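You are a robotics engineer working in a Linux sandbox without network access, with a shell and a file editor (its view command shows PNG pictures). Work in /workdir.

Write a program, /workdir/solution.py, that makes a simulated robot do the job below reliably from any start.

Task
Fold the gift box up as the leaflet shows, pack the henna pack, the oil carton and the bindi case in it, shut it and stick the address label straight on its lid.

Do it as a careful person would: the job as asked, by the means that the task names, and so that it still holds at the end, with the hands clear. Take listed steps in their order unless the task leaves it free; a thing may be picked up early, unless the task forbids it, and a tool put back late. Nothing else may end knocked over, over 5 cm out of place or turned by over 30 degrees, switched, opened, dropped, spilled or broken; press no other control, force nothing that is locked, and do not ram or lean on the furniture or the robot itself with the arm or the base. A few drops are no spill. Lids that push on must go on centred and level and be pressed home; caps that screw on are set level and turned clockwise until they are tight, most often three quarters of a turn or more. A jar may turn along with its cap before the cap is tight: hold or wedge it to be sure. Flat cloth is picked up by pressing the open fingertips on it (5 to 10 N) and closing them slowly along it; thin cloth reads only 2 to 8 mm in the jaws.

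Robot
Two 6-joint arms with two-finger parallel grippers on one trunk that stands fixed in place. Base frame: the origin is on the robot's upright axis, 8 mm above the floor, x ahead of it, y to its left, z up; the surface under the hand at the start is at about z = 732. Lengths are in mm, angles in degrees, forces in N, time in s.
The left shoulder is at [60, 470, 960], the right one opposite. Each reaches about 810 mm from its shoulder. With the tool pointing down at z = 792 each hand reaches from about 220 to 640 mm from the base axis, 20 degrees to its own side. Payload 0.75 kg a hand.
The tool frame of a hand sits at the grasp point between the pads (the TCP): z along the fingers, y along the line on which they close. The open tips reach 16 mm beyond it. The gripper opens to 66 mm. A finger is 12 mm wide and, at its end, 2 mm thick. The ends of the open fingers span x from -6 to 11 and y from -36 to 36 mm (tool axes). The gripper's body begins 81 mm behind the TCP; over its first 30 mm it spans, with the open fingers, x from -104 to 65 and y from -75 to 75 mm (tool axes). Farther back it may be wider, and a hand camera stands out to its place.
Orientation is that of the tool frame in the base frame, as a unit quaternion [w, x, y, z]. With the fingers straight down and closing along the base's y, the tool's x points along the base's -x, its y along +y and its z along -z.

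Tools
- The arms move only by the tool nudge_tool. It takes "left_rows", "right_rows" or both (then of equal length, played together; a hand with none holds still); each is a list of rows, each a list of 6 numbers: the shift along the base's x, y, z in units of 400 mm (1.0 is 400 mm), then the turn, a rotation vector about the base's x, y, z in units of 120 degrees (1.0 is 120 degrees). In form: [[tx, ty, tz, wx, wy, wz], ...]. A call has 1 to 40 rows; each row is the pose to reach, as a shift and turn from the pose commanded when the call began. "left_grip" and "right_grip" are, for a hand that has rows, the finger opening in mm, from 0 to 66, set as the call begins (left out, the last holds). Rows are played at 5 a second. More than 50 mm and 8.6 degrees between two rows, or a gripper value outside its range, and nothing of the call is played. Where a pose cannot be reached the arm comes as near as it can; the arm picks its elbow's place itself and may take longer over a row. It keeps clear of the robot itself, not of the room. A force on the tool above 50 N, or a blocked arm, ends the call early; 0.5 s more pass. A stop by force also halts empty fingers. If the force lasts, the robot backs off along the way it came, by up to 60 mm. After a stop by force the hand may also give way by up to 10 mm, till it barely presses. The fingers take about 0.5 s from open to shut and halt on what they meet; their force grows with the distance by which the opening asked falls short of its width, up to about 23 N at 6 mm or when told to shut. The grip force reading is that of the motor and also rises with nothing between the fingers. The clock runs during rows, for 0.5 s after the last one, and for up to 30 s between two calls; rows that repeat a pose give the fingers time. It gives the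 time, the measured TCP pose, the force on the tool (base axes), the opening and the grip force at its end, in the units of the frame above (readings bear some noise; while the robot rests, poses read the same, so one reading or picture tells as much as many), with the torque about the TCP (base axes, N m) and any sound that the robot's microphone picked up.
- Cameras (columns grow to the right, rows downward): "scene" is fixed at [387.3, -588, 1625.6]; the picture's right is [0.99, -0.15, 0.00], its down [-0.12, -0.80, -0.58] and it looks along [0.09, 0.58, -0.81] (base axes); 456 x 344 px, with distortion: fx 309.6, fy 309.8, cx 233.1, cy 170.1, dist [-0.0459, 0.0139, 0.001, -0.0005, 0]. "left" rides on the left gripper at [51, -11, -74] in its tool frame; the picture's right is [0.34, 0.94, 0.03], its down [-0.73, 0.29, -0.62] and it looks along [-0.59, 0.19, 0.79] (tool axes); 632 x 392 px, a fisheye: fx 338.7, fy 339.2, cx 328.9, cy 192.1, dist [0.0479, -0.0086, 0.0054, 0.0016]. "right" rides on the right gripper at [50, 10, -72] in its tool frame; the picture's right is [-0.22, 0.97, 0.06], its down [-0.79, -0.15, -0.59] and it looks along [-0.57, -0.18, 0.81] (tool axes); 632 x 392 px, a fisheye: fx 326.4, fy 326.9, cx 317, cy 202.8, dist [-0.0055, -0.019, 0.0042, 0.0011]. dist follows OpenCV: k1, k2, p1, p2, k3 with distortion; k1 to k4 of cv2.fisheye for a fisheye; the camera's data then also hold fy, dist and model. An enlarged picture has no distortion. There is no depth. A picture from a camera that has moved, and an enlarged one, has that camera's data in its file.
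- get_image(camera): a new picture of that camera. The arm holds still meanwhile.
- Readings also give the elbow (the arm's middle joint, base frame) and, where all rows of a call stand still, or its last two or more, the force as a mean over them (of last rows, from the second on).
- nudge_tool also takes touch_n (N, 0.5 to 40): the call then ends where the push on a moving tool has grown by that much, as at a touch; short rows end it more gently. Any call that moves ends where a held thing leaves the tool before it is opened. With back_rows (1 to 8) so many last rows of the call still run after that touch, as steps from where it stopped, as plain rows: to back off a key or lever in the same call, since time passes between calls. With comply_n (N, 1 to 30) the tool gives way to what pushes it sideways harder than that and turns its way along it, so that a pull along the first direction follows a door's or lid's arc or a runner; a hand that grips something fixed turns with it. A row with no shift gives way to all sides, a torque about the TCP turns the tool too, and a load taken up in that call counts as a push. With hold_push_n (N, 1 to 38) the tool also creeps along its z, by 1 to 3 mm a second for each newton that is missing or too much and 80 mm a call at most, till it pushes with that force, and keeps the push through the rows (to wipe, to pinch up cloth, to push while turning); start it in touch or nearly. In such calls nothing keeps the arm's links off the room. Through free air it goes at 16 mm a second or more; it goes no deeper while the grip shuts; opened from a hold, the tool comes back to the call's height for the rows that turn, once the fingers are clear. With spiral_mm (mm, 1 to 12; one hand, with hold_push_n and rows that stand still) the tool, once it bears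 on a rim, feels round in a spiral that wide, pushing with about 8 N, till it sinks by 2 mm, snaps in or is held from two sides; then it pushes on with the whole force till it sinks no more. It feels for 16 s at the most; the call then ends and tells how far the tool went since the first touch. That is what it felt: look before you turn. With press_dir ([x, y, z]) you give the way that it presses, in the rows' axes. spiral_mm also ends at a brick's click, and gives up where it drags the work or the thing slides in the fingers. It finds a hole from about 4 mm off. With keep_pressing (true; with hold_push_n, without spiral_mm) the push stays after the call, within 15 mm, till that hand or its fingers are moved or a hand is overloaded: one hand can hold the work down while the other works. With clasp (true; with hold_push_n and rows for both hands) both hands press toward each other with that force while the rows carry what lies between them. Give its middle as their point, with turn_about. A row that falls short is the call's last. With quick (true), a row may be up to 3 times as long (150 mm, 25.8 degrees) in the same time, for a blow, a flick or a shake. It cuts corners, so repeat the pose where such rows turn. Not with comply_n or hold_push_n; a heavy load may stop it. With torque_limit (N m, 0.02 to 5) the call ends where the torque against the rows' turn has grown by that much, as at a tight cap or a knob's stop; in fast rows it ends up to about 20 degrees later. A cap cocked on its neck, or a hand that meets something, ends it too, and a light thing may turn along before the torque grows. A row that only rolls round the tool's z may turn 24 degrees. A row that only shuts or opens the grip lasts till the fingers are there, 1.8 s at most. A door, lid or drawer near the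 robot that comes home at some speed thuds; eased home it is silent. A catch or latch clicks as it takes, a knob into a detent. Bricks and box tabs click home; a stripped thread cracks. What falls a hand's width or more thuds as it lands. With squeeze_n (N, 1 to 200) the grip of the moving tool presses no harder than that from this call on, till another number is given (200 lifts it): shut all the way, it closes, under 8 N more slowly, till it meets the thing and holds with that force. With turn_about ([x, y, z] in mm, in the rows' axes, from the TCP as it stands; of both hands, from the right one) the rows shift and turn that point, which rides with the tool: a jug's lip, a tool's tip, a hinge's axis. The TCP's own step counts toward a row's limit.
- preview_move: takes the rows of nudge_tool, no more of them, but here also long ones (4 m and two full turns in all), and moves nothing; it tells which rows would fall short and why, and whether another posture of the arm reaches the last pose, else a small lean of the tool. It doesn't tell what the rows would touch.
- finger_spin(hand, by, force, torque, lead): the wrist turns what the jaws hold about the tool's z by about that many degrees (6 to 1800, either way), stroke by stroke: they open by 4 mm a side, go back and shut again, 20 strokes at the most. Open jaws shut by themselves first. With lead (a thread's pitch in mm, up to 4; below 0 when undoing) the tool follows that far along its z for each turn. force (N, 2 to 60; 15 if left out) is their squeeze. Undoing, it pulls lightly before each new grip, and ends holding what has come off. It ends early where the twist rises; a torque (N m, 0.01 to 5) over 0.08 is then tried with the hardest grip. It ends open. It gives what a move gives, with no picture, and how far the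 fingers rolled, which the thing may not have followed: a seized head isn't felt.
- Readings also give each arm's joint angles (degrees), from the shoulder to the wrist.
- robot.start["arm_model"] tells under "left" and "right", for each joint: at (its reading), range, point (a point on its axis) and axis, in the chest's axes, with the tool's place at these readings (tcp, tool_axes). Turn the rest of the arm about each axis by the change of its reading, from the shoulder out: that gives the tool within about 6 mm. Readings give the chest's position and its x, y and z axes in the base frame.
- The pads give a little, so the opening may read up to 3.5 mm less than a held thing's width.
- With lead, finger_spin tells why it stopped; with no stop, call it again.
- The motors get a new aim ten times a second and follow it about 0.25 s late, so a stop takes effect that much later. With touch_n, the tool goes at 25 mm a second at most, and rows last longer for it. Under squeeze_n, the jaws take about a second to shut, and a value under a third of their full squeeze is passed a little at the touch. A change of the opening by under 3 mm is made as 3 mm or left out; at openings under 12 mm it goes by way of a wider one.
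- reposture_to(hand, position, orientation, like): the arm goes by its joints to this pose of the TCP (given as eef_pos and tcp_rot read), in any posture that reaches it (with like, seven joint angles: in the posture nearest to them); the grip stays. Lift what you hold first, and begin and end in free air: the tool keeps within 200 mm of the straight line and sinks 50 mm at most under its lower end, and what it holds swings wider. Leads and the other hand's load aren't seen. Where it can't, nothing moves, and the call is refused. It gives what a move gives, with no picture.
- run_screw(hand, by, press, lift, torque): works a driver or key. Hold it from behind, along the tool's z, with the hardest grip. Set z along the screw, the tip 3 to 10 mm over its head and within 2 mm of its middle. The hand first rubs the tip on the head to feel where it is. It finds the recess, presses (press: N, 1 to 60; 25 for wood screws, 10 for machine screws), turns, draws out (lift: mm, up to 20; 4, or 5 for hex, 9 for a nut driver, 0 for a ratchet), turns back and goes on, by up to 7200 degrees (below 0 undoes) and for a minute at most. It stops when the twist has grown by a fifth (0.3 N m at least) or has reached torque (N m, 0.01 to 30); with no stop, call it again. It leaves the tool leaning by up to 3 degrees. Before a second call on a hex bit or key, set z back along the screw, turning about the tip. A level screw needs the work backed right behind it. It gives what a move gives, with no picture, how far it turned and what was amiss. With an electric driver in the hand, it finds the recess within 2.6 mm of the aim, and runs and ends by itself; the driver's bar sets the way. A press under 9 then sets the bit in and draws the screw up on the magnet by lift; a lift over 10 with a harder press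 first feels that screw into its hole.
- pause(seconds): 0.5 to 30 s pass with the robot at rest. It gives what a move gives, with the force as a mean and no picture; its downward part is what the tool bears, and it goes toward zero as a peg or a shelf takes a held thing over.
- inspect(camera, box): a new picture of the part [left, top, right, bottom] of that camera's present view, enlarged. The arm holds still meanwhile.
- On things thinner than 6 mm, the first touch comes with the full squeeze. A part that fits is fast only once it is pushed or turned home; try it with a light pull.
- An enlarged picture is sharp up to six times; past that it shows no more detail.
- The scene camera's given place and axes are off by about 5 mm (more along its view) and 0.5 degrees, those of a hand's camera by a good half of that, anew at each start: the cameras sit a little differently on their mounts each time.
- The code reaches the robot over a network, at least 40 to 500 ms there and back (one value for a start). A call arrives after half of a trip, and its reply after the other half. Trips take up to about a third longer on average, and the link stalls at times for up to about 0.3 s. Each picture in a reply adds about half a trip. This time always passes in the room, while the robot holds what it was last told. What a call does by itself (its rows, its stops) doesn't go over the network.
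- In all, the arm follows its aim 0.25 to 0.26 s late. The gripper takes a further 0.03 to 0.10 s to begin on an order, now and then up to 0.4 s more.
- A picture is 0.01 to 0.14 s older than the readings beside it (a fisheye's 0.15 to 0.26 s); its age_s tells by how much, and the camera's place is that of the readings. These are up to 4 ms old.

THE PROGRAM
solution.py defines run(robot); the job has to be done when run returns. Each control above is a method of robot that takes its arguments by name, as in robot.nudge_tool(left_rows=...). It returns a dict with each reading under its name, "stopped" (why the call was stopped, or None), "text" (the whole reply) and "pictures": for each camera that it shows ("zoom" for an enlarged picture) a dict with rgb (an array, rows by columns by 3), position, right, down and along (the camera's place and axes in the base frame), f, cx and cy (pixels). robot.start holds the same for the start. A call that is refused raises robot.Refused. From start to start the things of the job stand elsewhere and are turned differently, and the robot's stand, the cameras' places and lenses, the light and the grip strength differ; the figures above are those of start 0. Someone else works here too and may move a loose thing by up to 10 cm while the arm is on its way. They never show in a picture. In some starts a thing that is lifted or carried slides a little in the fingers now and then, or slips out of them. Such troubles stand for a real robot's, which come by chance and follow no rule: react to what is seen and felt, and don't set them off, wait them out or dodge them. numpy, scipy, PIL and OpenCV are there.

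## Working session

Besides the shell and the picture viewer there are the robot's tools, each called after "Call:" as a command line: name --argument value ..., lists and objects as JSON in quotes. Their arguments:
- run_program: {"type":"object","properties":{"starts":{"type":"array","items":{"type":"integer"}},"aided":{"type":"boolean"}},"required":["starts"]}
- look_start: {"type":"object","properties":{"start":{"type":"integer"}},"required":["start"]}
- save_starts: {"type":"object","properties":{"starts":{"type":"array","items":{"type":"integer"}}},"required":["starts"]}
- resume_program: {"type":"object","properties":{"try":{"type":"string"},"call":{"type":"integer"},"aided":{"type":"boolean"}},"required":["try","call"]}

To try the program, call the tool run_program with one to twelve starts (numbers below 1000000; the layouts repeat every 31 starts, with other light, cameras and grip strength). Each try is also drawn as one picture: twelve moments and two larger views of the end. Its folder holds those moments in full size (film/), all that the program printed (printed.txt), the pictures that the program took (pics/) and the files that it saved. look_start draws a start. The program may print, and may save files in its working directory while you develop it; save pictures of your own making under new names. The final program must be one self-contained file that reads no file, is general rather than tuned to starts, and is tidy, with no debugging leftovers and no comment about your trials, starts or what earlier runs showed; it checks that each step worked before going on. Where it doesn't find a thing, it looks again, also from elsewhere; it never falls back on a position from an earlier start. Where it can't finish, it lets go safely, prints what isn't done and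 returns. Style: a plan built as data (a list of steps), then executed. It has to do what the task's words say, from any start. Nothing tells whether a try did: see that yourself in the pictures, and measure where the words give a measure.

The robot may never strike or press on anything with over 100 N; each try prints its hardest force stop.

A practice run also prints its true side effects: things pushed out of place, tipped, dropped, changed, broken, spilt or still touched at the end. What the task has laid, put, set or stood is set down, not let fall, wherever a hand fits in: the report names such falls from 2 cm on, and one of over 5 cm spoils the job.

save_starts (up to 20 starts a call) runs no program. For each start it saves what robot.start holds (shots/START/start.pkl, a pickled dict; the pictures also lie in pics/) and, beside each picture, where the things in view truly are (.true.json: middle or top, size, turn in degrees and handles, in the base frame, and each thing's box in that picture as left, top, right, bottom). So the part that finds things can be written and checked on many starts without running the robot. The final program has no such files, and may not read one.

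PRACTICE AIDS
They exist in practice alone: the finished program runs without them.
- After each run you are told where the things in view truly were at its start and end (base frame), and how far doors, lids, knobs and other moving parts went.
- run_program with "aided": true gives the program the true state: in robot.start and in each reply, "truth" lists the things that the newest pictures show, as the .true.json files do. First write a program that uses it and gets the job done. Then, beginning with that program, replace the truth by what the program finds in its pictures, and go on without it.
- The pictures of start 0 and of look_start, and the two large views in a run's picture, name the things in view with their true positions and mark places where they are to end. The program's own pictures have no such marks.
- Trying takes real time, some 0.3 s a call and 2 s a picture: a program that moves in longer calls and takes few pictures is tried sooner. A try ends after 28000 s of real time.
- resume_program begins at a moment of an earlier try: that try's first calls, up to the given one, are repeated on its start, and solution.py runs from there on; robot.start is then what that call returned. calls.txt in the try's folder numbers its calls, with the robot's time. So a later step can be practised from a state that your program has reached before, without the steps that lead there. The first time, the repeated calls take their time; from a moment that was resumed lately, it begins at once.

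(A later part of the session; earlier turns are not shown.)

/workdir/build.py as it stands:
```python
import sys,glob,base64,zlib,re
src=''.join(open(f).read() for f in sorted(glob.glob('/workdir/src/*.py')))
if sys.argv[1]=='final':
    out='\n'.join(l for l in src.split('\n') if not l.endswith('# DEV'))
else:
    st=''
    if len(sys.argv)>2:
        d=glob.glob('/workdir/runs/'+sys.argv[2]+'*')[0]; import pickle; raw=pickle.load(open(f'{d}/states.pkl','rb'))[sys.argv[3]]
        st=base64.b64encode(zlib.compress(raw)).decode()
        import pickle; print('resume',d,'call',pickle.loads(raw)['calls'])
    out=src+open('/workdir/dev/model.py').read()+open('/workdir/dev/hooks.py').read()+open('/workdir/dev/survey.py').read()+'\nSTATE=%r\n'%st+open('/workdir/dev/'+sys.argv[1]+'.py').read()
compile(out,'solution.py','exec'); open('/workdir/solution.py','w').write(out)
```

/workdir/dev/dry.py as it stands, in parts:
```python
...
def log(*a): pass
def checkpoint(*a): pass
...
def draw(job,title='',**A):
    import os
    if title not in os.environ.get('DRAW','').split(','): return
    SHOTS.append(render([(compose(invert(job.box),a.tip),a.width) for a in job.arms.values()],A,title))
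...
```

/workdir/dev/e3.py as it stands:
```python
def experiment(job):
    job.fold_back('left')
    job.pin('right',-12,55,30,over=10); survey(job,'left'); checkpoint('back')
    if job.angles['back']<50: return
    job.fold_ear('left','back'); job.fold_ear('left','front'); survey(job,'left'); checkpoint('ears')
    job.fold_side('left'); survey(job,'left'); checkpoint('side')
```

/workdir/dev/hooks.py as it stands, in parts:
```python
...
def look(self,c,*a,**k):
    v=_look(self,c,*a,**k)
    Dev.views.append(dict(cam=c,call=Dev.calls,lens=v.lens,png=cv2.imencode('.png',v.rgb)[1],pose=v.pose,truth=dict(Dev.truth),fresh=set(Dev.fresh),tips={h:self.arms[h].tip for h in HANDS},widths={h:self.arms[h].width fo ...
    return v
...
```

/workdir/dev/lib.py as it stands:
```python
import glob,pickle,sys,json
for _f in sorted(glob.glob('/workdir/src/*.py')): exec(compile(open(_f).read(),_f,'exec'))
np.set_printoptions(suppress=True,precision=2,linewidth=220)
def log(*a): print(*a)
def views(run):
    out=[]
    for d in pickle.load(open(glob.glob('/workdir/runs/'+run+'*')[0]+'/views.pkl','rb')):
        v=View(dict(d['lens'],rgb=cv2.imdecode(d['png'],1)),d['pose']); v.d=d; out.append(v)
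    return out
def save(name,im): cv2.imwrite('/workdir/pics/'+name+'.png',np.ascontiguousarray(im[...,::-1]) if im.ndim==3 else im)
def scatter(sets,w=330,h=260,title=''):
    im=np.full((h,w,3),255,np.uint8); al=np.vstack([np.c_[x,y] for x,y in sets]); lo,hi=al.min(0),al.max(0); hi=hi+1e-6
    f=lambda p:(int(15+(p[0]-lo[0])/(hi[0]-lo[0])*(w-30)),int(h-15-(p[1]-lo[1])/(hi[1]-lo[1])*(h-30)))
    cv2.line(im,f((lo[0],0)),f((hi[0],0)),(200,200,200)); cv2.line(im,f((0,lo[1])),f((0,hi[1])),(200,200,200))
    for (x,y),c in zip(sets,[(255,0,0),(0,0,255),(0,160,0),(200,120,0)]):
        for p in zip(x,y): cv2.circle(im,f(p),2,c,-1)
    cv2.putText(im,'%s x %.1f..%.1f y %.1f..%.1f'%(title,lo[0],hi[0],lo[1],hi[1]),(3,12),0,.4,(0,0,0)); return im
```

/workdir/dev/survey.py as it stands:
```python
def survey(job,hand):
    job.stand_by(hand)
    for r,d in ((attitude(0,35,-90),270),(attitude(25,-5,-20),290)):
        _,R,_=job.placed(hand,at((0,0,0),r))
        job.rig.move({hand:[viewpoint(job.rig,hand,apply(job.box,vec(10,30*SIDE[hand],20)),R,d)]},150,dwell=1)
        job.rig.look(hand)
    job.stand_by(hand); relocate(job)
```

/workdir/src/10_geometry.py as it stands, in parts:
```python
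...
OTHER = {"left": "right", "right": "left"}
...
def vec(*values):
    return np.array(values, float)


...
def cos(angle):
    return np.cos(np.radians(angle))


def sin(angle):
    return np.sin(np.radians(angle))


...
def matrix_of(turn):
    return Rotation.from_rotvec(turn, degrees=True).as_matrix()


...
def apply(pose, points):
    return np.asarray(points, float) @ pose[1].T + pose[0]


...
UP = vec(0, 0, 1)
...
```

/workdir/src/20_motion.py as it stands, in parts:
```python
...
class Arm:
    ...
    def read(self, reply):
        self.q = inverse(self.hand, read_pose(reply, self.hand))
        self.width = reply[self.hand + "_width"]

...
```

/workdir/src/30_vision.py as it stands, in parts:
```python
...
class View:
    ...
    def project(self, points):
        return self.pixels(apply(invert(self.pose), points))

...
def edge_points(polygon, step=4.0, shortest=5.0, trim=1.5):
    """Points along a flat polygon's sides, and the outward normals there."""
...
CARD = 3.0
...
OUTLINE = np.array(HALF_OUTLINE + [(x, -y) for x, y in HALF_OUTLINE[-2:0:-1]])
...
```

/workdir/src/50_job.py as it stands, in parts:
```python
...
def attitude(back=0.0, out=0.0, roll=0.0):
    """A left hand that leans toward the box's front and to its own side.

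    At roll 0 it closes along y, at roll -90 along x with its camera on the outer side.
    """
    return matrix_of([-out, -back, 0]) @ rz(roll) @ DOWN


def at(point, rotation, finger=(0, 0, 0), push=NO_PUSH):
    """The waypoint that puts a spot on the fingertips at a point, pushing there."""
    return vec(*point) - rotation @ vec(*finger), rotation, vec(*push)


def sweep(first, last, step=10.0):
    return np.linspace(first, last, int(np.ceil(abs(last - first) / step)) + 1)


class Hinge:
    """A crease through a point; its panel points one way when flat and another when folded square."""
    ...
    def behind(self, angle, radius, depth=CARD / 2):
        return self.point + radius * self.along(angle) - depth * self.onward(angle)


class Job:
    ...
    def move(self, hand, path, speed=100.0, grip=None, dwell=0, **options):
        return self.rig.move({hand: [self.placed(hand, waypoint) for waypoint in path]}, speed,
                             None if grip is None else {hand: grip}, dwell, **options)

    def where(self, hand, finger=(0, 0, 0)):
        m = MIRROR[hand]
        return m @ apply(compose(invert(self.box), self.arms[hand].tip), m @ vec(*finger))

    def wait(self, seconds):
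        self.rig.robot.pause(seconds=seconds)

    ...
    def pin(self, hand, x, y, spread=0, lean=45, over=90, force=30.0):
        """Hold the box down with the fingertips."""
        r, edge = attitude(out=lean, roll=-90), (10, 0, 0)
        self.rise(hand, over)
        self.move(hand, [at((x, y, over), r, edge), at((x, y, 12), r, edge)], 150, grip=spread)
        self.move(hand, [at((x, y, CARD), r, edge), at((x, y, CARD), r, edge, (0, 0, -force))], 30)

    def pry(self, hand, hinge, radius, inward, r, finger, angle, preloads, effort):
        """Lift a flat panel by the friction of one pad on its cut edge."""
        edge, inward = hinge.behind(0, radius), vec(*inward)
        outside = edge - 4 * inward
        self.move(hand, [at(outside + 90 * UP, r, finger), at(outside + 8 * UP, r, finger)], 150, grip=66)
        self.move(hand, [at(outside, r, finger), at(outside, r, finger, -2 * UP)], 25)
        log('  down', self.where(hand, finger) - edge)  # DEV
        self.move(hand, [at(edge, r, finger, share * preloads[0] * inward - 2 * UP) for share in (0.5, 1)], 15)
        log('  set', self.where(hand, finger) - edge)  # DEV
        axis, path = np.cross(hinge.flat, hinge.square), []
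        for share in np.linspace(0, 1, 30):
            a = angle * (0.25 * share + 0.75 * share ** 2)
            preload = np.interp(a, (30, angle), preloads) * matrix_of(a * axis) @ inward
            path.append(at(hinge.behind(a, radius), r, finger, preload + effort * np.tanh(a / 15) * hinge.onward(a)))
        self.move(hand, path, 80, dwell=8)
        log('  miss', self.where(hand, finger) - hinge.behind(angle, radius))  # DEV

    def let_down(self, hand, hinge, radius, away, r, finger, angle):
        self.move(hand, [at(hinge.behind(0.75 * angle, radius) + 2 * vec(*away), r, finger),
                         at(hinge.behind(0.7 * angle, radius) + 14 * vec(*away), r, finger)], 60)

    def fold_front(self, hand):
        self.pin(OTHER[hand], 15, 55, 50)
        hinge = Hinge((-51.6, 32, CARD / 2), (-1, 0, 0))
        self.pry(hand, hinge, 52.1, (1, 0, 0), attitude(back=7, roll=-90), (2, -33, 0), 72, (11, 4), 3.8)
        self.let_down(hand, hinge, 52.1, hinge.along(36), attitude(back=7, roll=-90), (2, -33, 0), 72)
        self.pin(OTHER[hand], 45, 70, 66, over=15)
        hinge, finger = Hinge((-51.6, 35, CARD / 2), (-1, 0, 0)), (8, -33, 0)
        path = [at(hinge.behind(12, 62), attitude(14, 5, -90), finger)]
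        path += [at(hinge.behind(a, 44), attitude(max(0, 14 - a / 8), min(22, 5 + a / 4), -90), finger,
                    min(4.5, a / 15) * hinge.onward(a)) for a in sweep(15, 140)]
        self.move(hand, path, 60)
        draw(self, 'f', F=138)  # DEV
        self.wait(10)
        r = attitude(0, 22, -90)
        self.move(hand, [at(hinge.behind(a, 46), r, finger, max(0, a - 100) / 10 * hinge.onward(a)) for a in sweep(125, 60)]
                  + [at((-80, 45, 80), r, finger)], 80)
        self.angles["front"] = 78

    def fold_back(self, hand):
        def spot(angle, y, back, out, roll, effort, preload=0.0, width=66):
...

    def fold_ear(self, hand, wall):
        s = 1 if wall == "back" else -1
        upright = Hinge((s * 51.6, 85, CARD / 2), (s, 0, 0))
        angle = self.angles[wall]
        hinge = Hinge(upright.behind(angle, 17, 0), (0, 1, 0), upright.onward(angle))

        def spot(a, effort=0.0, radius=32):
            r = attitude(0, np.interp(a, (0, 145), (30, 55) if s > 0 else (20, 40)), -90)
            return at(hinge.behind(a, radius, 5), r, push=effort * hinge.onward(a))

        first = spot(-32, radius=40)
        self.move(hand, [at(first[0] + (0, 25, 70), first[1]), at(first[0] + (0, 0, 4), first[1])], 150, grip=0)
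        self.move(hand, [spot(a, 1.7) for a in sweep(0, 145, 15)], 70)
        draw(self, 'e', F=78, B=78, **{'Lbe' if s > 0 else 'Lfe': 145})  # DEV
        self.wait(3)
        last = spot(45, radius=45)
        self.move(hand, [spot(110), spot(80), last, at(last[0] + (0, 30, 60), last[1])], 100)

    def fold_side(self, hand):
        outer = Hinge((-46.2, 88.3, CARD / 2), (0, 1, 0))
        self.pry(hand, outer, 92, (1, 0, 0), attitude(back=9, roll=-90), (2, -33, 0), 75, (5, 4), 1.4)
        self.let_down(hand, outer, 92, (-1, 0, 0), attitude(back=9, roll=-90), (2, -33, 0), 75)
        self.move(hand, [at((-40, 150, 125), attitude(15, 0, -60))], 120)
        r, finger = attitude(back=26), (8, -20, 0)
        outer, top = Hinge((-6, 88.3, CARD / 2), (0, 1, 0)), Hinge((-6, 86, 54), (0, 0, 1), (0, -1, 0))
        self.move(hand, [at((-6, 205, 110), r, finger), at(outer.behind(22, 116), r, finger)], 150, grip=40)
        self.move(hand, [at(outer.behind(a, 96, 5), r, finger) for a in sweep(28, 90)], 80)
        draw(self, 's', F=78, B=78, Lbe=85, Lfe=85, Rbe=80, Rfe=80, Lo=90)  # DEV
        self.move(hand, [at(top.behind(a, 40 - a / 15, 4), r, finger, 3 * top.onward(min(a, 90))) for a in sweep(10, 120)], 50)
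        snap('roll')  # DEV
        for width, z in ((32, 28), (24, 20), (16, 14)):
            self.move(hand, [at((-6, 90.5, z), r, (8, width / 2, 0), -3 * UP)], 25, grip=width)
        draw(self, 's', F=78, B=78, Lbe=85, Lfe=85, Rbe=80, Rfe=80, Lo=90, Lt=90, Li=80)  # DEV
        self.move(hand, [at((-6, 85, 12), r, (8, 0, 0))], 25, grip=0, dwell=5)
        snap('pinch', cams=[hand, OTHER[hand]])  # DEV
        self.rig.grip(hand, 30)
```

Call:
resume_program --try "023_start1" --call 67 --aided true

```text
start 1: the program ran to its end; ended at 231 s after 24 calls; force stops 0; side effects: bk box is still touched; picture: runs/024_start1/film.png
truly, at the start (base frame, mm): gift box middle [384.0, 35.0, 745.0], turned -93.0 degrees; henna pack middle [612.0, 349.0, 759.0], turned 135.0 degrees; gift box inside top [388.0, 34.0, 746.0], turned -93.0 degrees; oil carton middle [575.0, 295.0, 761.0], turned 101.0 degrees; bindi case middle [511.0, 272.0, 759.0], turned 57.0 degrees; address label middle [411.0, -401.0, 818.0], turned -70.0 degrees; gift box left inner wall middle [394.0, 208.0, 745.0], turned to -0.0 degrees (shut 90.0, open 0.0); gift box left wall top middle [392.0, 179.0, 745.0], turned to -0.0 degrees (shut 90.0, open 0.0); gift box left outer wall middle [390.0, 149.0, 745.0], turned to -0.0 degrees (shut 90.0, open 0.0); gift box left front ear middle [313.0, 146.0, 745.0], turned to -0.0 degrees (shut 90.0, open 0.0); gift box right front ear middle [301.0, -68.0, 745.0], turned to -0.0 degrees (shut 90.0, open 0.0); gift box left back ear middle [466.0, 137.0, 745.0], turned to 0.0 degrees (shut 90.0, open 0.0); gift box right outer wall middle [377.0, -80.0, 745.0], turned to -0.0 degrees (shut 90.0, open 0.0); gift box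 right wall top middle [376.0, -110.0, 745.0], turned to -0.0 degrees (shut 90.0, open 0.0); gift box front wall middle [306.0, 39.0, 745.0], turned to 0.0 degrees (shut 90.0, open 0.0); gift box right inner wall middle [374.0, -139.0, 745.0], turned to -0.0 degrees (shut 90.0, open 0.0)
truly, at the end (base frame, mm): gift box middle [383.0, 33.0, 745.0], turned -94.0 degrees; henna pack middle [612.0, 349.0, 759.0], turned 135.0 degrees; gift box inside top [387.0, 33.0, 746.0], turned -94.0 degrees; oil carton middle [575.0, 295.0, 761.0], turned 101.0 degrees; bindi case middle [511.0, 272.0, 759.0], turned 57.0 degrees; address label middle [411.0, -401.0, 818.0], turned -70.0 degrees; gift box right outer wall middle [375.0, -82.0, 745.0], turned to 0.1 degrees (shut 90.0, open 0.0); gift box right front ear middle [319.0, -70.0, 769.0], turned to -1.1 degrees (shut 90.0, open 0.0); gift box front wall middle [327.0, 37.0, 770.0], turned to 79.6 degrees (shut 90.0, open 0.0); gift box right wall top middle [373.0, -111.0, 745.0], turned to -0.5 degrees (shut 90.0, open 0.0); gift box right back ear middle [452.0, -79.0, 748.0], turned to 0.1 degrees (shut 90.0, open 0.0); gift box back wall middle [461.0, 28.0, 749.0], turned to 8.7 degrees (shut 90.0, open 0.0); gift box right inner wall middle [371.0, -140.0, 745.0], turned to 0.5 degrees (shut 90.0, open 0.0); gift box left inner wall middle [395.0, 206.0, 745.0], turned to 0.0 degrees (shut 90.0, open 0.0); gift box left front ear middle [334.0, 144.0, 769.0], turned to -0.6 degrees (shut 90.0, open 0.0); gift box left wall top middle [393.0, 178.0, 745.0], turned to 0.0 degrees (shut 90.0, open 0.0)
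truly, parts that move: gift box left inner wall turns from 90 (shut) to 0 (open) degrees: -0 at the start, -0 to -0 on the way, 0 at the end; gift box left wall top turns from 90 (shut) to 0 (open) degrees: -0 at the start, -0 to -0 on the way, 0 at the end; gift box left outer wall turns from 90 (shut) to 0 (open) degrees: -0 at the start, -0 to 0.1 on the way, 0.1 at the end; gift box left front ear turns from 90 (shut) to 0 (open) degrees: -0 at the start, -6.6 to -0 on the way, -0.6 at the end; gift box right front ear turns from 90 (shut) to 0 (open) degrees: -0 at the start, -6.6 to -0 on the way, -1.1 at the end; gift box left back ear turns from 90 (shut) to 0 (open) degrees: 0 at the start, 0 to 0.1 on the way, 0.1 at the end; gift box right outer wall turns from 90 (shut) to 0 (open) degrees: -0 at the start, -0 to 0.2 on the way, 0.1 at the end; gift box right wall top turns from 90 (shut) to 0 (open) degrees: -0 at the start, -0.5 to -0 on the way, -0.5 at the end
END box[383, 33, 745] y-4 t0 F=80 B=9 lid=-2? Rfe=-1
```

```bash
cd /workdir && ./L 024 110 210
```

```text
runs/024_start1
09:29
#68 R [-11 -66 20] e[-0.8 0.6 -0.1] F[3 3 -3] w30 | box[383,34,745] y-4 t0 F=82  
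#69 R [-11 -66 11] e[-0.6 -1.2 -0.4] F[0 2 33] w30 | F=80  
#70 L [223 44 20] e[1 1.1 0.1] F[1 -0 2] w66 |   
#71 L [223 44 12] e[0.5 1 0.8] F[-4 4 6] w66 |   
  down [0.45 5.1  0.95]
#72 L [223 40 12] e[0.6 -0 1.2] F[-8 11 1] w66 |   
  set [ 0.47 -0.02  1.23]
#73 L [154 40 146] e[-7.1 -12.7 1.3] F[8 -5 -0] w66 | box[384,34,745] y-5 B=8 lid=-2  
  miss [ -6.42 -12.69   0.97]
#74 L [-54 57 151] e[-2.7 -2.7 0.3] F[5 -4 -0] w66 |   
#76 L [125 48 136] e[-0.9 1.4 -0.4] F[-11 4 -1] w66 |   
== checkpoint back1 call 76 t 185 cpu 0 box[384, 34, 745] y-5 t0 F=80 B=8 lid=-2
#77 R [-11 -66 12] e[1.3 -0.2 0.1] F[-0 -0 -3] w30 | t1  
#78 R [-8 -144 18] e[1 0.8 0.8] F[2 3 -4] w30 | box[383,32,751] y-4 t7  
#79 R [-8 -144 9] e[0.5 -1.4 -0.6] F[4 2 33] w30 | box[383,32,745] y-3 t0 B=9  
#80 L [-106 47 100] e[-1.6 1 -2.7] F[1 -0 2] w44 | y-4  
#82 L [62 130 225] e[-0.1 -1.9 0.6] F[6 -2 0] w44 |   
#83 R [-8 -144 10] e[2.2 0.5 1 ] F[-0 1 -3] w30 | box[383,32,746] t2  
#84 R [-12 -48 19] e[-1.1 1.8 4.1] F[-1 -1 -1] w30 | box[383,33,747] t3  
#85 R [-12 -48 10] e[-1.7 -0.5 -0.5] F[4 2 28] w30 | box[383,33,745] t0 Rfe=-1  
#86 L [-15 175 125] e[0.8 -0.7 1.7] F[4 -1 -0] w44 |   
#87 L [-5 161 123] e[-0.3 0 -1.1] F[-4 1 1] w44 |   
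#89 L [-118 19 156] e[0.1 0.7 -1.1] F[-1 5 -1] w44 |   
#91 L [-15 175 125] e[0.3 0.7 -1.9] F[-5 2 -1] w44 |   
  relocate [383.02  33.13 744.69] -4.0
== checkpoint back call 91 t 231 cpu 1 box[383, 33, 745] y-4 t0 F=80 B=9 lid=-2? Rfe=-1
```

```bash
cd /workdir && python3 - <<'E'
s=open('src/50_job.py').read()
a=s.index("    def pry(self"); b=s.index("    def fold_ear")
s=s[:a]+'''    def pry(self, hand, hinge, radius, inward, r, finger, angle, preloads, effort):
        """Start a flat panel's fold by the friction of one fingertip on its cut edge."""
        edge, inward = hinge.behind(0, radius), vec(*inward)
        outside = edge - 4 * inward
        self.move(hand, [at(outside + 90 * UP, r, finger), at(outside + 8 * UP, r, finger)], 150, grip=66)
        self.move(hand, [at(outside, r, finger), at(outside, r, finger, -3 * UP)], 25)
        self.move(hand, [at(edge, r, finger, share * preloads[0] * inward - 3 * UP) for share in (0.5, 1)], 15)
        log('  set', self.where(hand, finger) - edge)  # DEV
        axis, path = np.cross(hinge.flat, hinge.square), []
        for share in np.linspace(0, 1, int(angle / 2.5)):
            a = angle * (0.3 * share + 0.7 * share ** 2)
            preload = np.interp(a, (30, angle), preloads) * matrix_of(a * axis) @ inward
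            path.append(at(hinge.behind(a, radius), r, finger, preload + effort * np.tanh(a / 15) * hinge.onward(a)))
        self.move(hand, path, 80, dwell=6)
        log('  miss', self.where(hand, finger) - hinge.behind(angle, radius))  # DEV

    def lift(self, hand, hinge, radius, inward, side, corner, stages):
        """Raise a panel by its side edge: pry it off the table, then wrap the pad round that edge."""
        inward = vec(*inward)

        def wrapped(angle, wrap_angle, slant):
            along, onward = hinge.along(min(angle, 90)), hinge.onward(min(angle, 90))
            y = -side * (inward * cos(wrap_angle) + onward * sin(wrap_angle))
            z = -along * cos(slant) - (onward * cos(wrap_angle) - inward * sin(wrap_angle)) * sin(slant)
            return np.column_stack([np.cross(y, z), y, z])

        tip, pad = (corner, 33 * side, 0), (2, 33 * side, -13)
        r = wrapped(0, 8, stages[0][2] + stages[0][0])
        self.pry(hand, hinge, radius, inward, r, tip, 38, (7, 6), 1.3)
        first, clear = stages[0][0], -8 * inward
        self.move(hand, [at(hinge.behind(30, radius) + clear, r, tip),
                         at(hinge.behind(first, radius) + clear, wrapped(*stages[0][:3]), pad)], 100)
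        path = []
        for a in sweep(first, stages[-1][0], 8):
            _, wrap_angle, slant, preload = (np.interp(a, np.array(stages)[:, 0], column) for column in zip(*stages))
            path.append(at(hinge.behind(a, radius), wrapped(a, wrap_angle, slant), pad, preload * inward + 1.3 * hinge.onward(a)))
        self.move(hand, path[:1], 25)
        self.move(hand, path[1:], 80)

    def fold_front(self, hand):
        self.pin(OTHER[hand], 15, 55, 50)
        hinge, r, finger = Hinge((-51.6, 32, CARD / 2), (-1, 0, 0)), attitude(back=7, roll=-90), (2, -33, 0)
        self.pry(hand, hinge, 52.1, (1, 0, 0), r, finger, 72, (11, 4), 3.8)
        self.move(hand, [at(hinge.behind(54, 54), r, finger), at(hinge.behind(47, 66), r, finger)], 60)
        self.pin(OTHER[hand], 45, 70, 66, over=15)
        finger = 8, -33, 0
        path = [at(hinge.behind(12, 62), attitude(14, 5, -90), finger)]
        path += [at(hinge.behind(a, 44), attitude(max(0, 14 - a / 8), min(22, 5 + a / 4), -90), finger,
                    min(4.5, a / 15) * hinge.onward(a)) for a in sweep(15, 140)]
        self.move(hand, path, 60)
        self.wait(10)
        r = attitude(0, 22, -90)
        self.move(hand, [at(hinge.behind(a, 46), r, finger, max(0, a - 100) / 10 * hinge.onward(a)) for a in sweep(125, 60)]
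                  + [at((-80, 45, 80), r, finger)], 80)
        self.angles["front"] = 78

    def fold_back(self, hand):
        self.pin(OTHER[hand], -9, 70, 26, 52, over=10, force=34)
        stages = (7, 14, 113, 5), (30, 25, 90, 4), (60, 42, 58, 3), (75, 58, 46, 2), (90, 75, 36, 2), (118, 80, 34, 1.5)
        self.lift(hand, Hinge((51.6, 72, CARD / 2), (1, 0, 0)), 163, (0, -1, 0), 1, 10, stages)
        self.wait(8)
        hinge, r = Hinge((51.6, 58, CARD / 2), (1, 0, 0)), attitude(0, 32, -90)
        self.move(hand, [at(hinge.behind(a, 156), r, (10, 33, 0)) for a in sweep(110, 50)], 120)
        checkpoint('back1')  # DEV
        self.pin(OTHER[hand], -8, 152, 26, 30, over=12)
        self.move(hand, [at(hinge.behind(a, 156), r, (10, 25, 0), 1.3 * hinge.onward(a)) for a in sweep(50, 147)], 90, grip=50)
        draw(self, 'b', F=78, B=138, lid=11)  # DEV
        self.wait(10)
        self.move(hand, [at(hinge.behind(a, 156), r, (10, 25, 0)) for a in sweep(135, 72)] + [at((75, 130, 200), r)], 120)
        self.angles["back"] = 78

'''+s[b:]
a=s.index("        outer = Hinge((-46.2"); b=s.index("        r, finger = attitude(back=26)")
s=s[:a]+'''        stages = (12, 16, 80, 5), (30, 28, 65, 4), (60, 48, 42, 3), (90, 75, 30, 2)
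        self.lift(hand, Hinge((-46.2, 88.3, CARD / 2), (0, 1, 0)), 92, (1, 0, 0), -1, 2, stages)
        self.wait(4)
        self.move(hand, [at((-50, 130, 75), attitude(26), (0, 33, 0)), at((-70, 135, 125), attitude(26))], 120)
'''+s[b:]
open('src/50_job.py','w').write(s)
E
python3 dev/dry.py e3 023 front
```

```text
  _m/pin/fold_back R wide -256 cam 3
  _m/pin/fold_back R wide -260 cam 1
  _m/rise/pin R wide -260 cam 0
  _m/pin R wide -243 cam 0
  _m/pin R card 2 rail right wing 1
  _m/fold_ear L card -4 rail left wing 11
  _m/fold_ear L wide -246 cam 4; card 1 rail left wing 0
  _m/fold_side L wide -255 fin+1 6
  _m/fold_side L wide -245 fin+1 0
```

```bash
cd /workdir && python3 - <<'E'
s=open('src/50_job.py').read()
s=s.replace("(60, 48, 42, 3), (90, 75, 30, 2)","(60, 48, 40, 3), (90, 75, 20, 2)")
s=s.replace("[at((-50, 130, 75), attitude(26), (0, 33, 0)), at((-70, 135, 125), attitude(26))]","[at((-42, 150, 70), attitude(14, 0, -175), (0, -33, 0)), at((-42, 135, 125), attitude(8, 0, -180))]")
s=s.replace("r, finger = attitude(back=26), (8, -20, 0)","r, finger = attitude(8, 0, -180), (0, 20, 0)")
s=s.replace("(8, width / 2, 0)","(0, -width / 2, 0)").replace("r, (8, 0, 0))], 25, grip=0","r)], 25, grip=0").replace("(-6, ","(-3, ")
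open('src/50_job.py','w').write(s)
E
python3 dev/dry.py e3 023 front;  python3 build.py e3 023 front
```

```text
  _m/pin/fold_back R wide -256 cam 3
  _m/pin/fold_back R wide -260 cam 1
  _m/rise/pin R wide -260 cam 0
  _m/pin R wide -243 cam 0
  _m/pin R card 2 rail right wing 1
  _m/fold_ear L card -4 rail left wing 11
  _m/fold_ear L wide -246 cam 4; card 1 rail left wing 0
  _m/fold_side L wide -252 fin-1 6
  _m/fold_side L wide -242 fin-1 0
resume /workdir/runs/023_start1 call 67
```

Call:
resume_program --try "023_start1" --call 67 --aided true

```text
start 1: the program ran to its end; ended at 326 s after 67 calls; force stops 0; side effects: bk box is still touched; picture: runs/025_start1/film.png
truly, at the start (base frame, mm): gift box middle [384.0, 35.0, 745.0], turned -93.0 degrees; henna pack middle [612.0, 349.0, 759.0], turned 135.0 degrees; gift box inside top [388.0, 34.0, 746.0], turned -93.0 degrees; oil carton middle [575.0, 295.0, 761.0], turned 101.0 degrees; bindi case middle [511.0, 272.0, 759.0], turned 57.0 degrees; address label middle [411.0, -401.0, 818.0], turned -70.0 degrees; gift box left inner wall middle [394.0, 208.0, 745.0], turned to -0.0 degrees (shut 90.0, open 0.0); gift box left wall top middle [392.0, 179.0, 745.0], turned to -0.0 degrees (shut 90.0, open 0.0); gift box left outer wall middle [390.0, 149.0, 745.0], turned to -0.0 degrees (shut 90.0, open 0.0); gift box left front ear middle [313.0, 146.0, 745.0], turned to -0.0 degrees (shut 90.0, open 0.0); gift box right front ear middle [301.0, -68.0, 745.0], turned to -0.0 degrees (shut 90.0, open 0.0); gift box left back ear middle [466.0, 137.0, 745.0], turned to 0.0 degrees (shut 90.0, open 0.0); gift box right outer wall middle [377.0, -80.0, 745.0], turned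 to -0.0 degrees (shut 90.0, open 0.0); gift box right wall top middle [376.0, -110.0, 745.0], turned to -0.0 degrees (shut 90.0, open 0.0); gift box front wall middle [306.0, 39.0, 745.0], turned to 0.0 degrees (shut 90.0, open 0.0); gift box right inner wall middle [374.0, -139.0, 745.0], turned to -0.0 degrees (shut 90.0, open 0.0)
truly, at the end (base frame, mm): gift box middle [385.0, 33.0, 745.0], turned -96.0 degrees; henna pack middle [612.0, 349.0, 759.0], turned 135.0 degrees; gift box inside top [389.0, 33.0, 746.0], turned -96.0 degrees; oil carton middle [575.0, 295.0, 761.0], turned 101.0 degrees; bindi case middle [511.0, 272.0, 759.0], turned 57.0 degrees; address label middle [411.0, -401.0, 818.0], turned -70.0 degrees; gift box right outer wall middle [373.0, -81.0, 745.0], turned to 0.1 degrees (shut 90.0, open 0.0); gift box right front ear middle [317.0, -68.0, 769.0], turned to -1.4 degrees (shut 90.0, open 0.0); gift box front wall middle [328.0, 39.0, 770.0], turned to 76.7 degrees (shut 90.0, open 0.0); gift box right back ear middle [432.0, -79.0, 769.0], turned to -0.9 degrees (shut 90.0, open 0.0); gift box right wall top middle [370.0, -111.0, 745.0], turned to -0.5 degrees (shut 90.0, open 0.0); gift box back wall middle [443.0, 27.0, 770.0], turned to 74.5 degrees (shut 90.0, open 0.0); gift box right inner wall middle [367.0, -140.0, 745.0], turned to 0.4 degrees (shut 90.0, open 0.0); gift box right lid wing middle [455.0, -70.0, 844.0], turned to -10.0 degrees (shut 90.0, open 0.0); gift box left lid wing middle [471.0, 121.0, 845.0], turned to 0.0 degrees (shut 90.0, open 0.0); gift box lid middle [461.0, 25.0, 844.0], turned to 2.9 degrees (shut 90.0, open 0.0)
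truly, parts that move: gift box left inner wall turns from 90 (shut) to 0 (open) degrees: -0 at the start, -0 to 0.7 on the way, 0.7 at the end; gift box left wall top turns from 90 (shut) to 0 (open) degrees: -0 at the start, -0 to 0.4 on the way, 0.4 at the end; gift box left outer wall turns from 90 (shut) to 0 (open) degrees: -0 at the start, -0 to 0.3 on the way, 0.1 at the end; gift box left front ear turns from 90 (shut) to 0 (open) degrees: -0 at the start, -0.6 to 148.7 on the way, 85.3 at the end; gift box right front ear turns from 90 (shut) to 0 (open) degrees: -0 at the start, -1.5 to -0 on the way, -1.4 at the end; gift box left back ear turns from 90 (shut) to 0 (open) degrees: 0 at the start, -0.9 to 138.8 on the way, 79.1 at the end; gift box right outer wall turns from 90 (shut) to 0 (open) degrees: -0 at the start, -0 to 0.4 on the way, 0.1 at the end; gift box right wall top turns from 90 (shut) to 0 (open) degrees: -0 at the start, -0.5 to -0 on the way, -0.5 at the end
END box[385, 33, 745] y-6 t0 F=77 B=74 lid=3 Lfe=85? Lbe=79? Rfe=-1 Rw=-10
```

```bash
cd /workdir && ./L 025 110 210
```

```text
runs/025_start1
09:35
#68 R [-9 -64 20] e[-0.7 -0 -0.6] F[3 3 -4] w26 | box[383,34,745] y-4 t0 F=82  
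#69 R [-9 -64 11] e[-1.1 -1 -0.5] F[-0 1 36] w26 |   
#70 L [223 44 18] e[0.7 0.5 0.6] F[2 -1 2] w66 |   
#71 L [223 44 10] e[-0.3 0.8 0.3] F[1 0 8] w66 |   
#72 L [223 40 10] e[-0.1 -0.6 1 ] F[-4 9 1] w66 |   
  set [-0.24 -0.6   1.04]
#73 L [190 40 110] e[-1 -3.4 -0.9] F[11 -2 -3] w66 | box[384,34,745] y-5 B=30 lid=12  
  miss [-0.71 -3.38 -0.97]
#74 L [221 45 18] e[0.1 0.7 0.1] F[-9 5 3] w66 | B=8 lid=-2  
#75 L [221 37 18] e[1.3 -0.7 1.9] F[-10 12 1] w66 | box[385,33,745] B=7  
#76 L [-55 57 136] e[2.5 -1.3 1.1] F[7 -5 -2] w66 | y-6 B=113 lid=12 Rw=-22  
#78 L [120 50 125] e[-0.1 0.3 0.4] F[-7 3 0] w66 | y-5 B=63 lid=1  
== checkpoint back1 call 78 t 187 cpu 0 box[385, 33, 745] y-5 t0 F=82 B=63 lid=1 Rw=-22?
#79 R [-9 -64 12] e[0.5 0.2 -0.2] F[-0 -0 -3] w26 | Rw=-10  
#80 R [-8 -143 17] e[-0.1 0.6 1 ] F[3 3 -4] w26 |   
#81 R [-8 -143 8] e[0.7 -0.3 -0.6] F[2 2 27] w26 |   
#82 L [-103 50 93] e[1.1 1.1 -1.6] F[3 0 4] w50 | lid=15 Rbe=-3  
#84 L [75 130 200] e[1 -0.1 -0.1] F[6 -3 1] w50 | B=81 lid=4  
#85 R [-8 -143 10] e[1 0.9 1.1] F[2 1 -3] w26 |   
#86 R [-12 -48 19] e[-0.6 0.2 2.6] F[-2 -2 -1] w30 |   
#87 R [-12 -48 10] e[-0.5 -0.4 -0.7] F[4 5 26] w30 | box[385,34,745]  
#88 L [-15 175 125] e[0.8 -1.4 1.8] F[4 -1 -1] w50 |   
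#89 L [-5 161 123] e[-0.3 -0.4 -1.3] F[-5 2 0] w50 | box[385,33,745]  
#91 L [-118 19 156] e[-0 0.5 -1.5] F[-1 6 0] w50 |   
#93 L [-15 175 125] e[-0.2 -0.2 -2.2] F[-4 1 0] w50 |   
  relocate [384.87  33.3  744.69] -5.5
== checkpoint back call 93 t 233 cpu 0 box[385, 33, 745] y-5 t0 F=82 B=81 lid=4 Rw=-10
#94 L [79 116 18] e[-1 0.1 0.6] F[-5 2 4] w0 |   
#95 L [32 62 22] e[0.8 0.5 -0.5] F[-5 1 2] w0 | B=76 Lbe=138  
#97 L [26 150 83] e[-0.1 -0.5 0.6] F[4 -2 -2] w0 | B=75 Lbe=79  
#98 L [-79 116 19] e[-0.3 0.8 -1.1] F[-3 2 1] w0 |   
#99 L [-32 62 22] e[-1.4 0 -2.2] F[2 1 3] w0 | F=77 Lfe=149 Rfe=-2  
#101 L [-26 150 82] e[-0.4 -1.5 0.7] F[5 -2 -3] w0 | Lfe=85  
#102 L [-15 175 125] e[0.2 -0.4 1.3] F[4 -3 -1] w0 | lid=3  
#103 L [-5 161 123] e[-0.3 -0.4 -1.3] F[-5 0 1] w0 |   
#105 L [-118 19 156] e[-0.3 -0.6 -1.1] F[-2 6 0] w0 |   
#107 L [-15 175 125] e[-0.1 0.1 -1.7] F[-4 2 0] w0 |   
  relocate [384.68  33.24 744.69] -5.4
== checkpoint ears call 107 t 268 cpu 1 box[385, 33, 745] y-5 t0 F=77 B=75 lid=3 Lfe=85? Lbe=79? Rfe=-2 Rw=-10
#108 L [-18 178 13] e[-0.5 0.9 -0.2] F[1 -0 2] w66 | Rfe=-1  
#109 L [-18 178 5] e[-0.7 0.7 0.7] F[-0 2 10] w66 |   
#110 L [-14 178 5] e[4.1 -0.2 2.9] F[-6 1 1] w66 | y-6 B=74  
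  set [4.16 0.02 2.56]
#111 L [-14 160 61] e[9.3 0.5 5.5] F[-1 1 -3] w66 |   
  miss [9.44 0.16 4.76]
#112 L [-19 175 15] e[-0.4 0.8 -0.5] F[1 -1 2] w66 |   
#113 L [-11 175 15] e[7.5 0.1 3.2] F[-3 3 1] w66 |   
#114 L [-35 59 81] e[2.3 -0.3 0.1] F[-3 5 1] w66 |   
#116 L [-42 135 125] e[0 -0.1 1.2] F[-1 -1 -2] w66 |   
#117 L [-3 216 44] e[-2.1 0.8 -0.9] F[1 -1 1] w40 |   
#118 L [-3 113 97] e[-1.4 0.2 -0.8] F[-4 4 -0] w40 |   
#119 L [-3 76 41] e[-2.2 2 -4.3] F[0 -2 2] w40 |   
  snap 1 roll box[385, 33, 745] y-6 t0 F=77 B=74 lid=3? Lfe=85 Lbe=79 Rfe=-1 Rw=-10?
#121 L [-3 75 28] e[-0 2.2 -3 ] F[0 -0 1] w32 |   
#122 L [-3 79 20] e[-2.8 1.7 -4.4] F[1 -2 2] w24 |   
#123 L [-3 83 14] e[-2.7 1.1 -4.2] F[1 -1 2] w16 |   
#124 L [-3 85 12] e[-2.7 -0.1 -2.6] F[2 -4 -3] w2 | Lfe=92  
  snap 3 pinch box[385, 33, 745] y-6 t0 F=77 B=74 lid=3? Lfe=92 Lbe=79 Rfe=-1 Rw=-10?
#127 L [-3 85 12] e[-2.1 -0.3 -2.4] F[1 -1 1] w30 | Lfe=85  
#128 L [-3 85 75] e[0.7 -0.8 0.1] F[-0 -1 -2] w30 |   
#129 L [-15 175 125] e[-0.2 -0.4 0.6] F[4 -3 -1] w30 |   
#130 L [-5 161 123] e[-0.4 0.1 -1.5] F[-4 1 1] w30 |   
#132 L [-118 19 156] e[-0.6 -0.2 -0.6] F[-1 5 0] w30 |   
#134 L [-15 175 125] e[-0.7 0.5 -1.7] F[-3 2 -0] w30 |   
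  relocate [384.88  33.09 744.69] -5.8
== checkpoint side call 134 t 326 cpu 1 box[385, 33, 745] y-6 t0 F=77 B=74 lid=3 Lfe=85? Lbe=79? Rfe=-1 Rw=-10
```

```bash
cd /workdir && python3 - <<'E'
s=open('src/50_job.py').read()
s=s.replace("""at(outside, r, finger, -3 * UP)], 25)
        self.move(hand, [at(edge, r, finger, share * preloads[0] * inward - 3 * UP) for share in (0.5, 1)], 15)
""","""at(outside, r, finger, -6 * UP)], 25)
        log('  down', self.where(hand, finger) - edge)  # DEV
        self.move(hand, [at(edge, r, finger, share * preloads[0] * inward - down * UP)
                         for share, down in ((0.5, 7), (1, 7), (1, 6), (1, 5), (1, 4))], 15)
""")
s=s.replace("axis, path = np.cross(hinge.flat, hinge.square), []","axis, path = np.cross(hinge.flat, hinge.square), [at(edge, r, finger, preloads[0] * inward - down * UP) for down in (3, 2, 1)]")
open('src/50_job.py','w').write(s)
open('dev/e3.py','w').write('''def experiment(job):
    job.fold_side('left'); survey(job,'left'); checkpoint('side')
''')
E
python3 build.py e3 025 ears
```

```text
resume /workdir/runs/025_start1 call 107
```

Call:
resume_program --try "025_start1" --call 107 --aided true

```text
start 1: the program ran to its end; ended at 327 s after 27 calls; force stops 0; side effects: bk box is still touched; picture: runs/026_start1/film.png
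truly, at the start (base frame, mm): gift box middle [384.0, 35.0, 745.0], turned -93.0 degrees; henna pack middle [612.0, 349.0, 759.0], turned 135.0 degrees; gift box inside top [388.0, 34.0, 746.0], turned -93.0 degrees; oil carton middle [575.0, 295.0, 761.0], turned 101.0 degrees; bindi case middle [511.0, 272.0, 759.0], turned 57.0 degrees; address label middle [411.0, -401.0, 818.0], turned -70.0 degrees; gift box left inner wall middle [394.0, 208.0, 745.0], turned to -0.0 degrees (shut 90.0, open 0.0); gift box left wall top middle [392.0, 179.0, 745.0], turned to -0.0 degrees (shut 90.0, open 0.0); gift box left outer wall middle [390.0, 149.0, 745.0], turned to -0.0 degrees (shut 90.0, open 0.0); gift box left front ear middle [313.0, 146.0, 745.0], turned to -0.0 degrees (shut 90.0, open 0.0); gift box right front ear middle [301.0, -68.0, 745.0], turned to -0.0 degrees (shut 90.0, open 0.0); gift box left back ear middle [466.0, 137.0, 745.0], turned to 0.0 degrees (shut 90.0, open 0.0); gift box right outer wall middle [377.0, -80.0, 745.0], turned to -0.0 degrees (shut 90.0, open 0.0); gift box right wall top middle [376.0, -110.0, 745.0], turned to -0.0 degrees (shut 90.0, open 0.0); gift box front wall middle [306.0, 39.0, 745.0], turned to 0.0 degrees (shut 90.0, open 0.0); gift box right inner wall middle [374.0, -139.0, 745.0], turned to -0.0 degrees (shut 90.0, open 0.0)
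truly, at the end (base frame, mm): gift box middle [385.0, 33.0, 745.0], turned -96.0 degrees; henna pack middle [612.0, 349.0, 759.0], turned 135.0 degrees; gift box inside top [389.0, 33.0, 746.0], turned -96.0 degrees; oil carton middle [575.0, 295.0, 761.0], turned 101.0 degrees; bindi case middle [511.0, 272.0, 759.0], turned 57.0 degrees; address label middle [411.0, -401.0, 818.0], turned -70.0 degrees; gift box right outer wall middle [373.0, -81.0, 745.0], turned to 0.1 degrees (shut 90.0, open 0.0); gift box right front ear middle [316.0, -68.0, 769.0], turned to -1.4 degrees (shut 90.0, open 0.0); gift box front wall middle [328.0, 39.0, 770.0], turned to 76.3 degrees (shut 90.0, open 0.0); gift box right back ear middle [432.0, -80.0, 769.0], turned to -0.9 degrees (shut 90.0, open 0.0); gift box right wall top middle [370.0, -111.0, 745.0], turned to -0.5 degrees (shut 90.0, open 0.0); gift box back wall middle [443.0, 27.0, 770.0], turned to 74.5 degrees (shut 90.0, open 0.0); gift box right inner wall middle [367.0, -140.0, 745.0], turned to 0.4 degrees (shut 90.0, open 0.0); gift box right lid wing middle [455.0, -70.0, 844.0], turned to -10.0 degrees (shut 90.0, open 0.0); gift box left lid wing middle [471.0, 121.0, 845.0], turned to 0.0 degrees (shut 90.0, open 0.0); gift box lid middle [461.0, 25.0, 844.0], turned to 2.9 degrees (shut 90.0, open 0.0)
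truly, parts that move: gift box left inner wall turns from 90 (shut) to 0 (open) degrees: -0 at the start, -0 to 0.6 on the way, 0.6 at the end; gift box left wall top turns from 90 (shut) to 0 (open) degrees: -0 at the start, -0 to 0.4 on the way, 0.4 at the end; gift box left outer wall turns from 90 (shut) to 0 (open) degrees: -0 at the start, -0 to 0.3 on the way, 0.1 at the end; gift box left front ear turns from 90 (shut) to 0 (open) degrees: -0 at the start, -0.6 to 148.7 on the way, 85.3 at the end; gift box right front ear turns from 90 (shut) to 0 (open) degrees: -0 at the start, -1.5 to -0 on the way, -1.4 at the end; gift box left back ear turns from 90 (shut) to 0 (open) degrees: 0 at the start, -0.9 to 138.8 on the way, 79.1 at the end; gift box right outer wall turns from 90 (shut) to 0 (open) degrees: -0 at the start, -0 to 0.4 on the way, 0.1 at the end; gift box right wall top turns from 90 (shut) to 0 (open) degrees: -0 at the start, -0.5 to -0 on the way, -0.5 at the end
END box[385, 33, 745] y-6 t0 F=76 B=74 lid=3 Lfe=85? Lbe=79? Rfe=-1 Rw=-10
```

```bash
cd /workdir && ./L 026 110 210
```

```text
runs/026_start1
09:40
#108 L [-18 178 13] e[-0.7 0.9 -0.3] F[2 -1 1] w66 | box[385,33,745] y-5 t0 F=77 B=75 lid=3 Lfe=85 Lbe=79 Rfe=-1 Rw=-10  
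#109 L [-18 178 5] e[-0.7 0.7 0.9] F[0 1 13] w66 |   
  down [-4.67  0.7   0.98]
#110 L [-14 178 5] e[3.8 -0.2 2.3] F[-5 1 -1] w66 | y-6 B=74  
  set [3.84 0.02 2.01]
#111 L [-14 160 61] e[9.4 0.4 5.7] F[1 -0 -4] w66 |   
  miss [9.54 0.14 4.8 ]
#112 L [-19 175 15] e[-0.2 0.5 -0.7] F[2 -1 1] w66 |   
#113 L [-11 175 15] e[6.4 0.7 2.7] F[-2 2 2] w66 |   
#114 L [-35 59 81] e[2.1 -0.9 0.8] F[-3 5 0] w66 |   
#116 L [-42 135 125] e[-0.1 -1 1.1] F[-0 -1 -2] w66 |   
#117 L [-3 216 44] e[-1.6 1 -0.7] F[1 1 2] w40 |   
#118 L [-3 113 97] e[-1.1 0.4 -1.7] F[-4 4 -0] w40 |   
#119 L [-3 76 41] e[-2.1 1.9 -3.9] F[1 -1 2] w40 |   
  snap 1 roll box[385, 33, 745] y-6 t0 F=77 B=74 lid=3? Lfe=85 Lbe=79 Rfe=-1 Rw=-10?
#121 L [-3 75 28] e[-2.4 4.6 -5.3] F[-2 4 1] w32 |   
#122 L [-3 79 20] e[-2.9 2.3 -4.5] F[-0 -1 1] w24 |   
#123 L [-3 83 14] e[-2.9 1.9 -4.4] F[1 -1 2] w16 |   
#124 L [-3 85 12] e[-2.8 0.1 -2.3] F[4 -4 0] w2 | F=76 Lfe=92  
  snap 3 pinch box[385, 33, 745] y-6 t0 F=76 B=74 lid=3? Lfe=91 Lbe=79 Rfe=-1 Rw=-10?
#127 L [-3 85 12] e[-2.2 -0.1 -2.2] F[1 -1 0] w30 | Lfe=85  
#128 L [-3 85 75] e[0.6 -1.1 -0.1] F[-1 0 -2] w30 |   
#129 L [-15 175 125] e[0.5 0.1 0.8] F[4 -4 -0] w30 |   
#130 L [-5 161 123] e[-0.4 -0.5 -1 ] F[-4 2 0] w30 |   
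#132 L [-118 19 156] e[0.4 0.4 0.1] F[-2 6 0] w30 |   
#134 L [-15 175 125] e[-0.2 0.2 -1.4] F[-4 1 0] w30 |   
  relocate [384.86  33.   744.69] -5.9
== checkpoint side call 134 t 327 cpu 1 box[385, 33, 745] y-6 t0 F=76 B=74 lid=3 Lfe=85? Lbe=79? Rfe=-1 Rw=-10
```

```bash
cd /workdir && cat > dev/e4.py <<'E'
def experiment(job):
    v=job.rig.look('left'); im=cv2.resize(v.rgb,None,fx=2,fy=2,interpolation=cv2.INTER_CUBIC)
    pts=edge_points(OUTLINE,1.5)[0]+3*UP
    for u in v.project(apply(job.box,pts[pts[:,1]>100])): cv2.circle(im,tuple(int(x) for x in (u+.5)*2),1,(0,255,0),-1)
    for u in v.project(apply(job.arms['left'].tip,[(x,y,0) for x in(-5,10) for y in (-35,-33,33,35)])): cv2.circle(im,tuple(int(x) for x in (u+.5)*2),1,(255,255,0),-1)
    cv2.imwrite('s01.png',im[::-1,::-1,::-1])
    r=attitude(8,0,-90); f=(2,-35,0)
    for x in (-60,-55,-52,-49,-40):
        job.move('left',[at((*job.where('left',f)[:2],10),r,f),at((x,180,10),r,f),at((x,180,2),r,f),at((x,180,2),r,f,-6*UP)],40)
        log(x,job.where('left',f))
E
python3 build.py e4 026 109
```

```text
resume /workdir/runs/026_start1 call 109
```

Call:
resume_program --try "026_start1" --call 109 --aided true

```text
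start 1: the program ran to its end; ended at 283 s after 6 calls; force stops 0; side effects: bk box is still touched; bk box left inner is still touched; picture: runs/027_start1/film.png
truly, at the start (base frame, mm): gift box middle [384.0, 35.0, 745.0], turned -93.0 degrees; henna pack middle [612.0, 349.0, 759.0], turned 135.0 degrees; gift box inside top [388.0, 34.0, 746.0], turned -93.0 degrees; oil carton middle [575.0, 295.0, 761.0], turned 101.0 degrees; bindi case middle [511.0, 272.0, 759.0], turned 57.0 degrees; address label middle [411.0, -401.0, 818.0], turned -70.0 degrees; gift box left inner wall middle [394.0, 208.0, 745.0], turned to -0.0 degrees (shut 90.0, open 0.0); gift box left wall top middle [392.0, 179.0, 745.0], turned to -0.0 degrees (shut 90.0, open 0.0); gift box left outer wall middle [390.0, 149.0, 745.0], turned to -0.0 degrees (shut 90.0, open 0.0); gift box left front ear middle [313.0, 146.0, 745.0], turned to -0.0 degrees (shut 90.0, open 0.0); gift box right front ear middle [301.0, -68.0, 745.0], turned to -0.0 degrees (shut 90.0, open 0.0); gift box left back ear middle [466.0, 137.0, 745.0], turned to 0.0 degrees (shut 90.0, open 0.0); gift box right outer wall middle [377.0, -80.0, 745.0], turned to -0.0 degrees (shut 90.0, open 0.0); gift box right wall top middle [376.0, -110.0, 745.0], turned to -0.0 degrees (shut 90.0, open 0.0); gift box front wall middle [306.0, 39.0, 745.0], turned to 0.0 degrees (shut 90.0, open 0.0); gift box right inner wall middle [374.0, -139.0, 745.0], turned to -0.0 degrees (shut 90.0, open 0.0)
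truly, at the end (base frame, mm): gift box middle [385.0, 33.0, 745.0], turned -96.0 degrees; henna pack middle [612.0, 349.0, 759.0], turned 135.0 degrees; gift box inside top [389.0, 33.0, 746.0], turned -96.0 degrees; oil carton middle [575.0, 295.0, 761.0], turned 101.0 degrees; bindi case middle [511.0, 272.0, 759.0], turned 57.0 degrees; address label middle [411.0, -401.0, 818.0], turned -70.0 degrees; gift box left inner wall middle [401.0, 206.0, 745.0], turned to 0.0 degrees (shut 90.0, open 0.0); gift box left wall top middle [399.0, 178.0, 745.0], turned to -0.0 degrees (shut 90.0, open 0.0); gift box right outer wall middle [374.0, -81.0, 745.0], turned to 0.1 degrees (shut 90.0, open 0.0); gift box right front ear middle [317.0, -68.0, 769.0], turned to -1.4 degrees (shut 90.0, open 0.0); gift box left outer wall middle [396.0, 148.0, 745.0], turned to -0.0 degrees (shut 90.0, open 0.0); gift box front wall middle [327.0, 39.0, 770.0], turned to 76.6 degrees (shut 90.0, open 0.0); gift box right back ear middle [433.0, -79.0, 769.0], turned to -0.9 degrees (shut 90.0, open 0.0); gift box right wall top middle [371.0, -111.0, 745.0], turned to -0.5 degrees (shut 90.0, open 0.0); gift box left front ear middle [357.0, 123.0, 774.0], turned to 85.3 degrees (shut 90.0, open 0.0); gift box back wall middle [443.0, 28.0, 770.0], turned to 74.6 degrees (shut 90.0, open 0.0)
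truly, parts that move: gift box left inner wall turns from 90 (shut) to 0 (open) degrees: -0 at the start, -0 to -0 on the way, 0 at the end; gift box left wall top turns from 90 (shut) to 0 (open) degrees: -0 at the start, -0 to -0 on the way, -0 at the end; gift box left outer wall turns from 90 (shut) to 0 (open) degrees: -0 at the start, -0 to -0 on the way, -0 at the end; gift box left front ear turns from 90 (shut) to 0 (open) degrees: -0 at the start, -0 to 85.3 on the way, 85.3 at the end; gift box right front ear turns from 90 (shut) to 0 (open) degrees: -0 at the start, -1.5 to -0 on the way, -1.4 at the end; gift box left back ear turns from 90 (shut) to 0 (open) degrees: 0 at the start, 0 to 0 on the way, 0 at the end; gift box right outer wall turns from 90 (shut) to 0 (open) degrees: -0 at the start, -0 to 0.1 on the way, 0.1 at the end; gift box right wall top turns from 90 (shut) to 0 (open) degrees: -0 at the start, -0.5 to -0 on the way, -0.5 at the end
END box[385, 33, 745] y-6 t0 F=77 B=75 lid=3? Lfe=85 Lbe=79? Rfe=-1 Rw=-10?
```

```bash
cd /workdir && ./L 027 110 210
```

```text
runs/027_start1
09:41
#111 L [-25 178 7] e[-1.5 1.5 -1.7] F[1 2 8] w65 | box[385,33,745] y-5 t0 F=77 B=75 lid=3 Lfe=85 Lbe=79 Rfe=-1 Rw=-10  
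-60 [-61.54 181.43   0.43]
#112 L [-20 178 7] e[-2.3 1.6 -1.9] F[0 -0 12] w66 |   
-55 [-57.39 181.56   0.47]
#113 L [-17 178 7] e[-1.3 0.5 -1.4] F[2 -2 12] w66 |   
-52 [-53.29 180.62   0.74]
#114 L [-14 178 7] e[-2.7 1.4 -1.9] F[1 -0 11] w66 | y-6  
-49 [-51.76 181.32   0.42]
#115 L [-5 178 7] e[-1.5 1.1 1.2] F[-1 0 17] w66 |   
-40 [-41.51 181.1    3.4 ]
```

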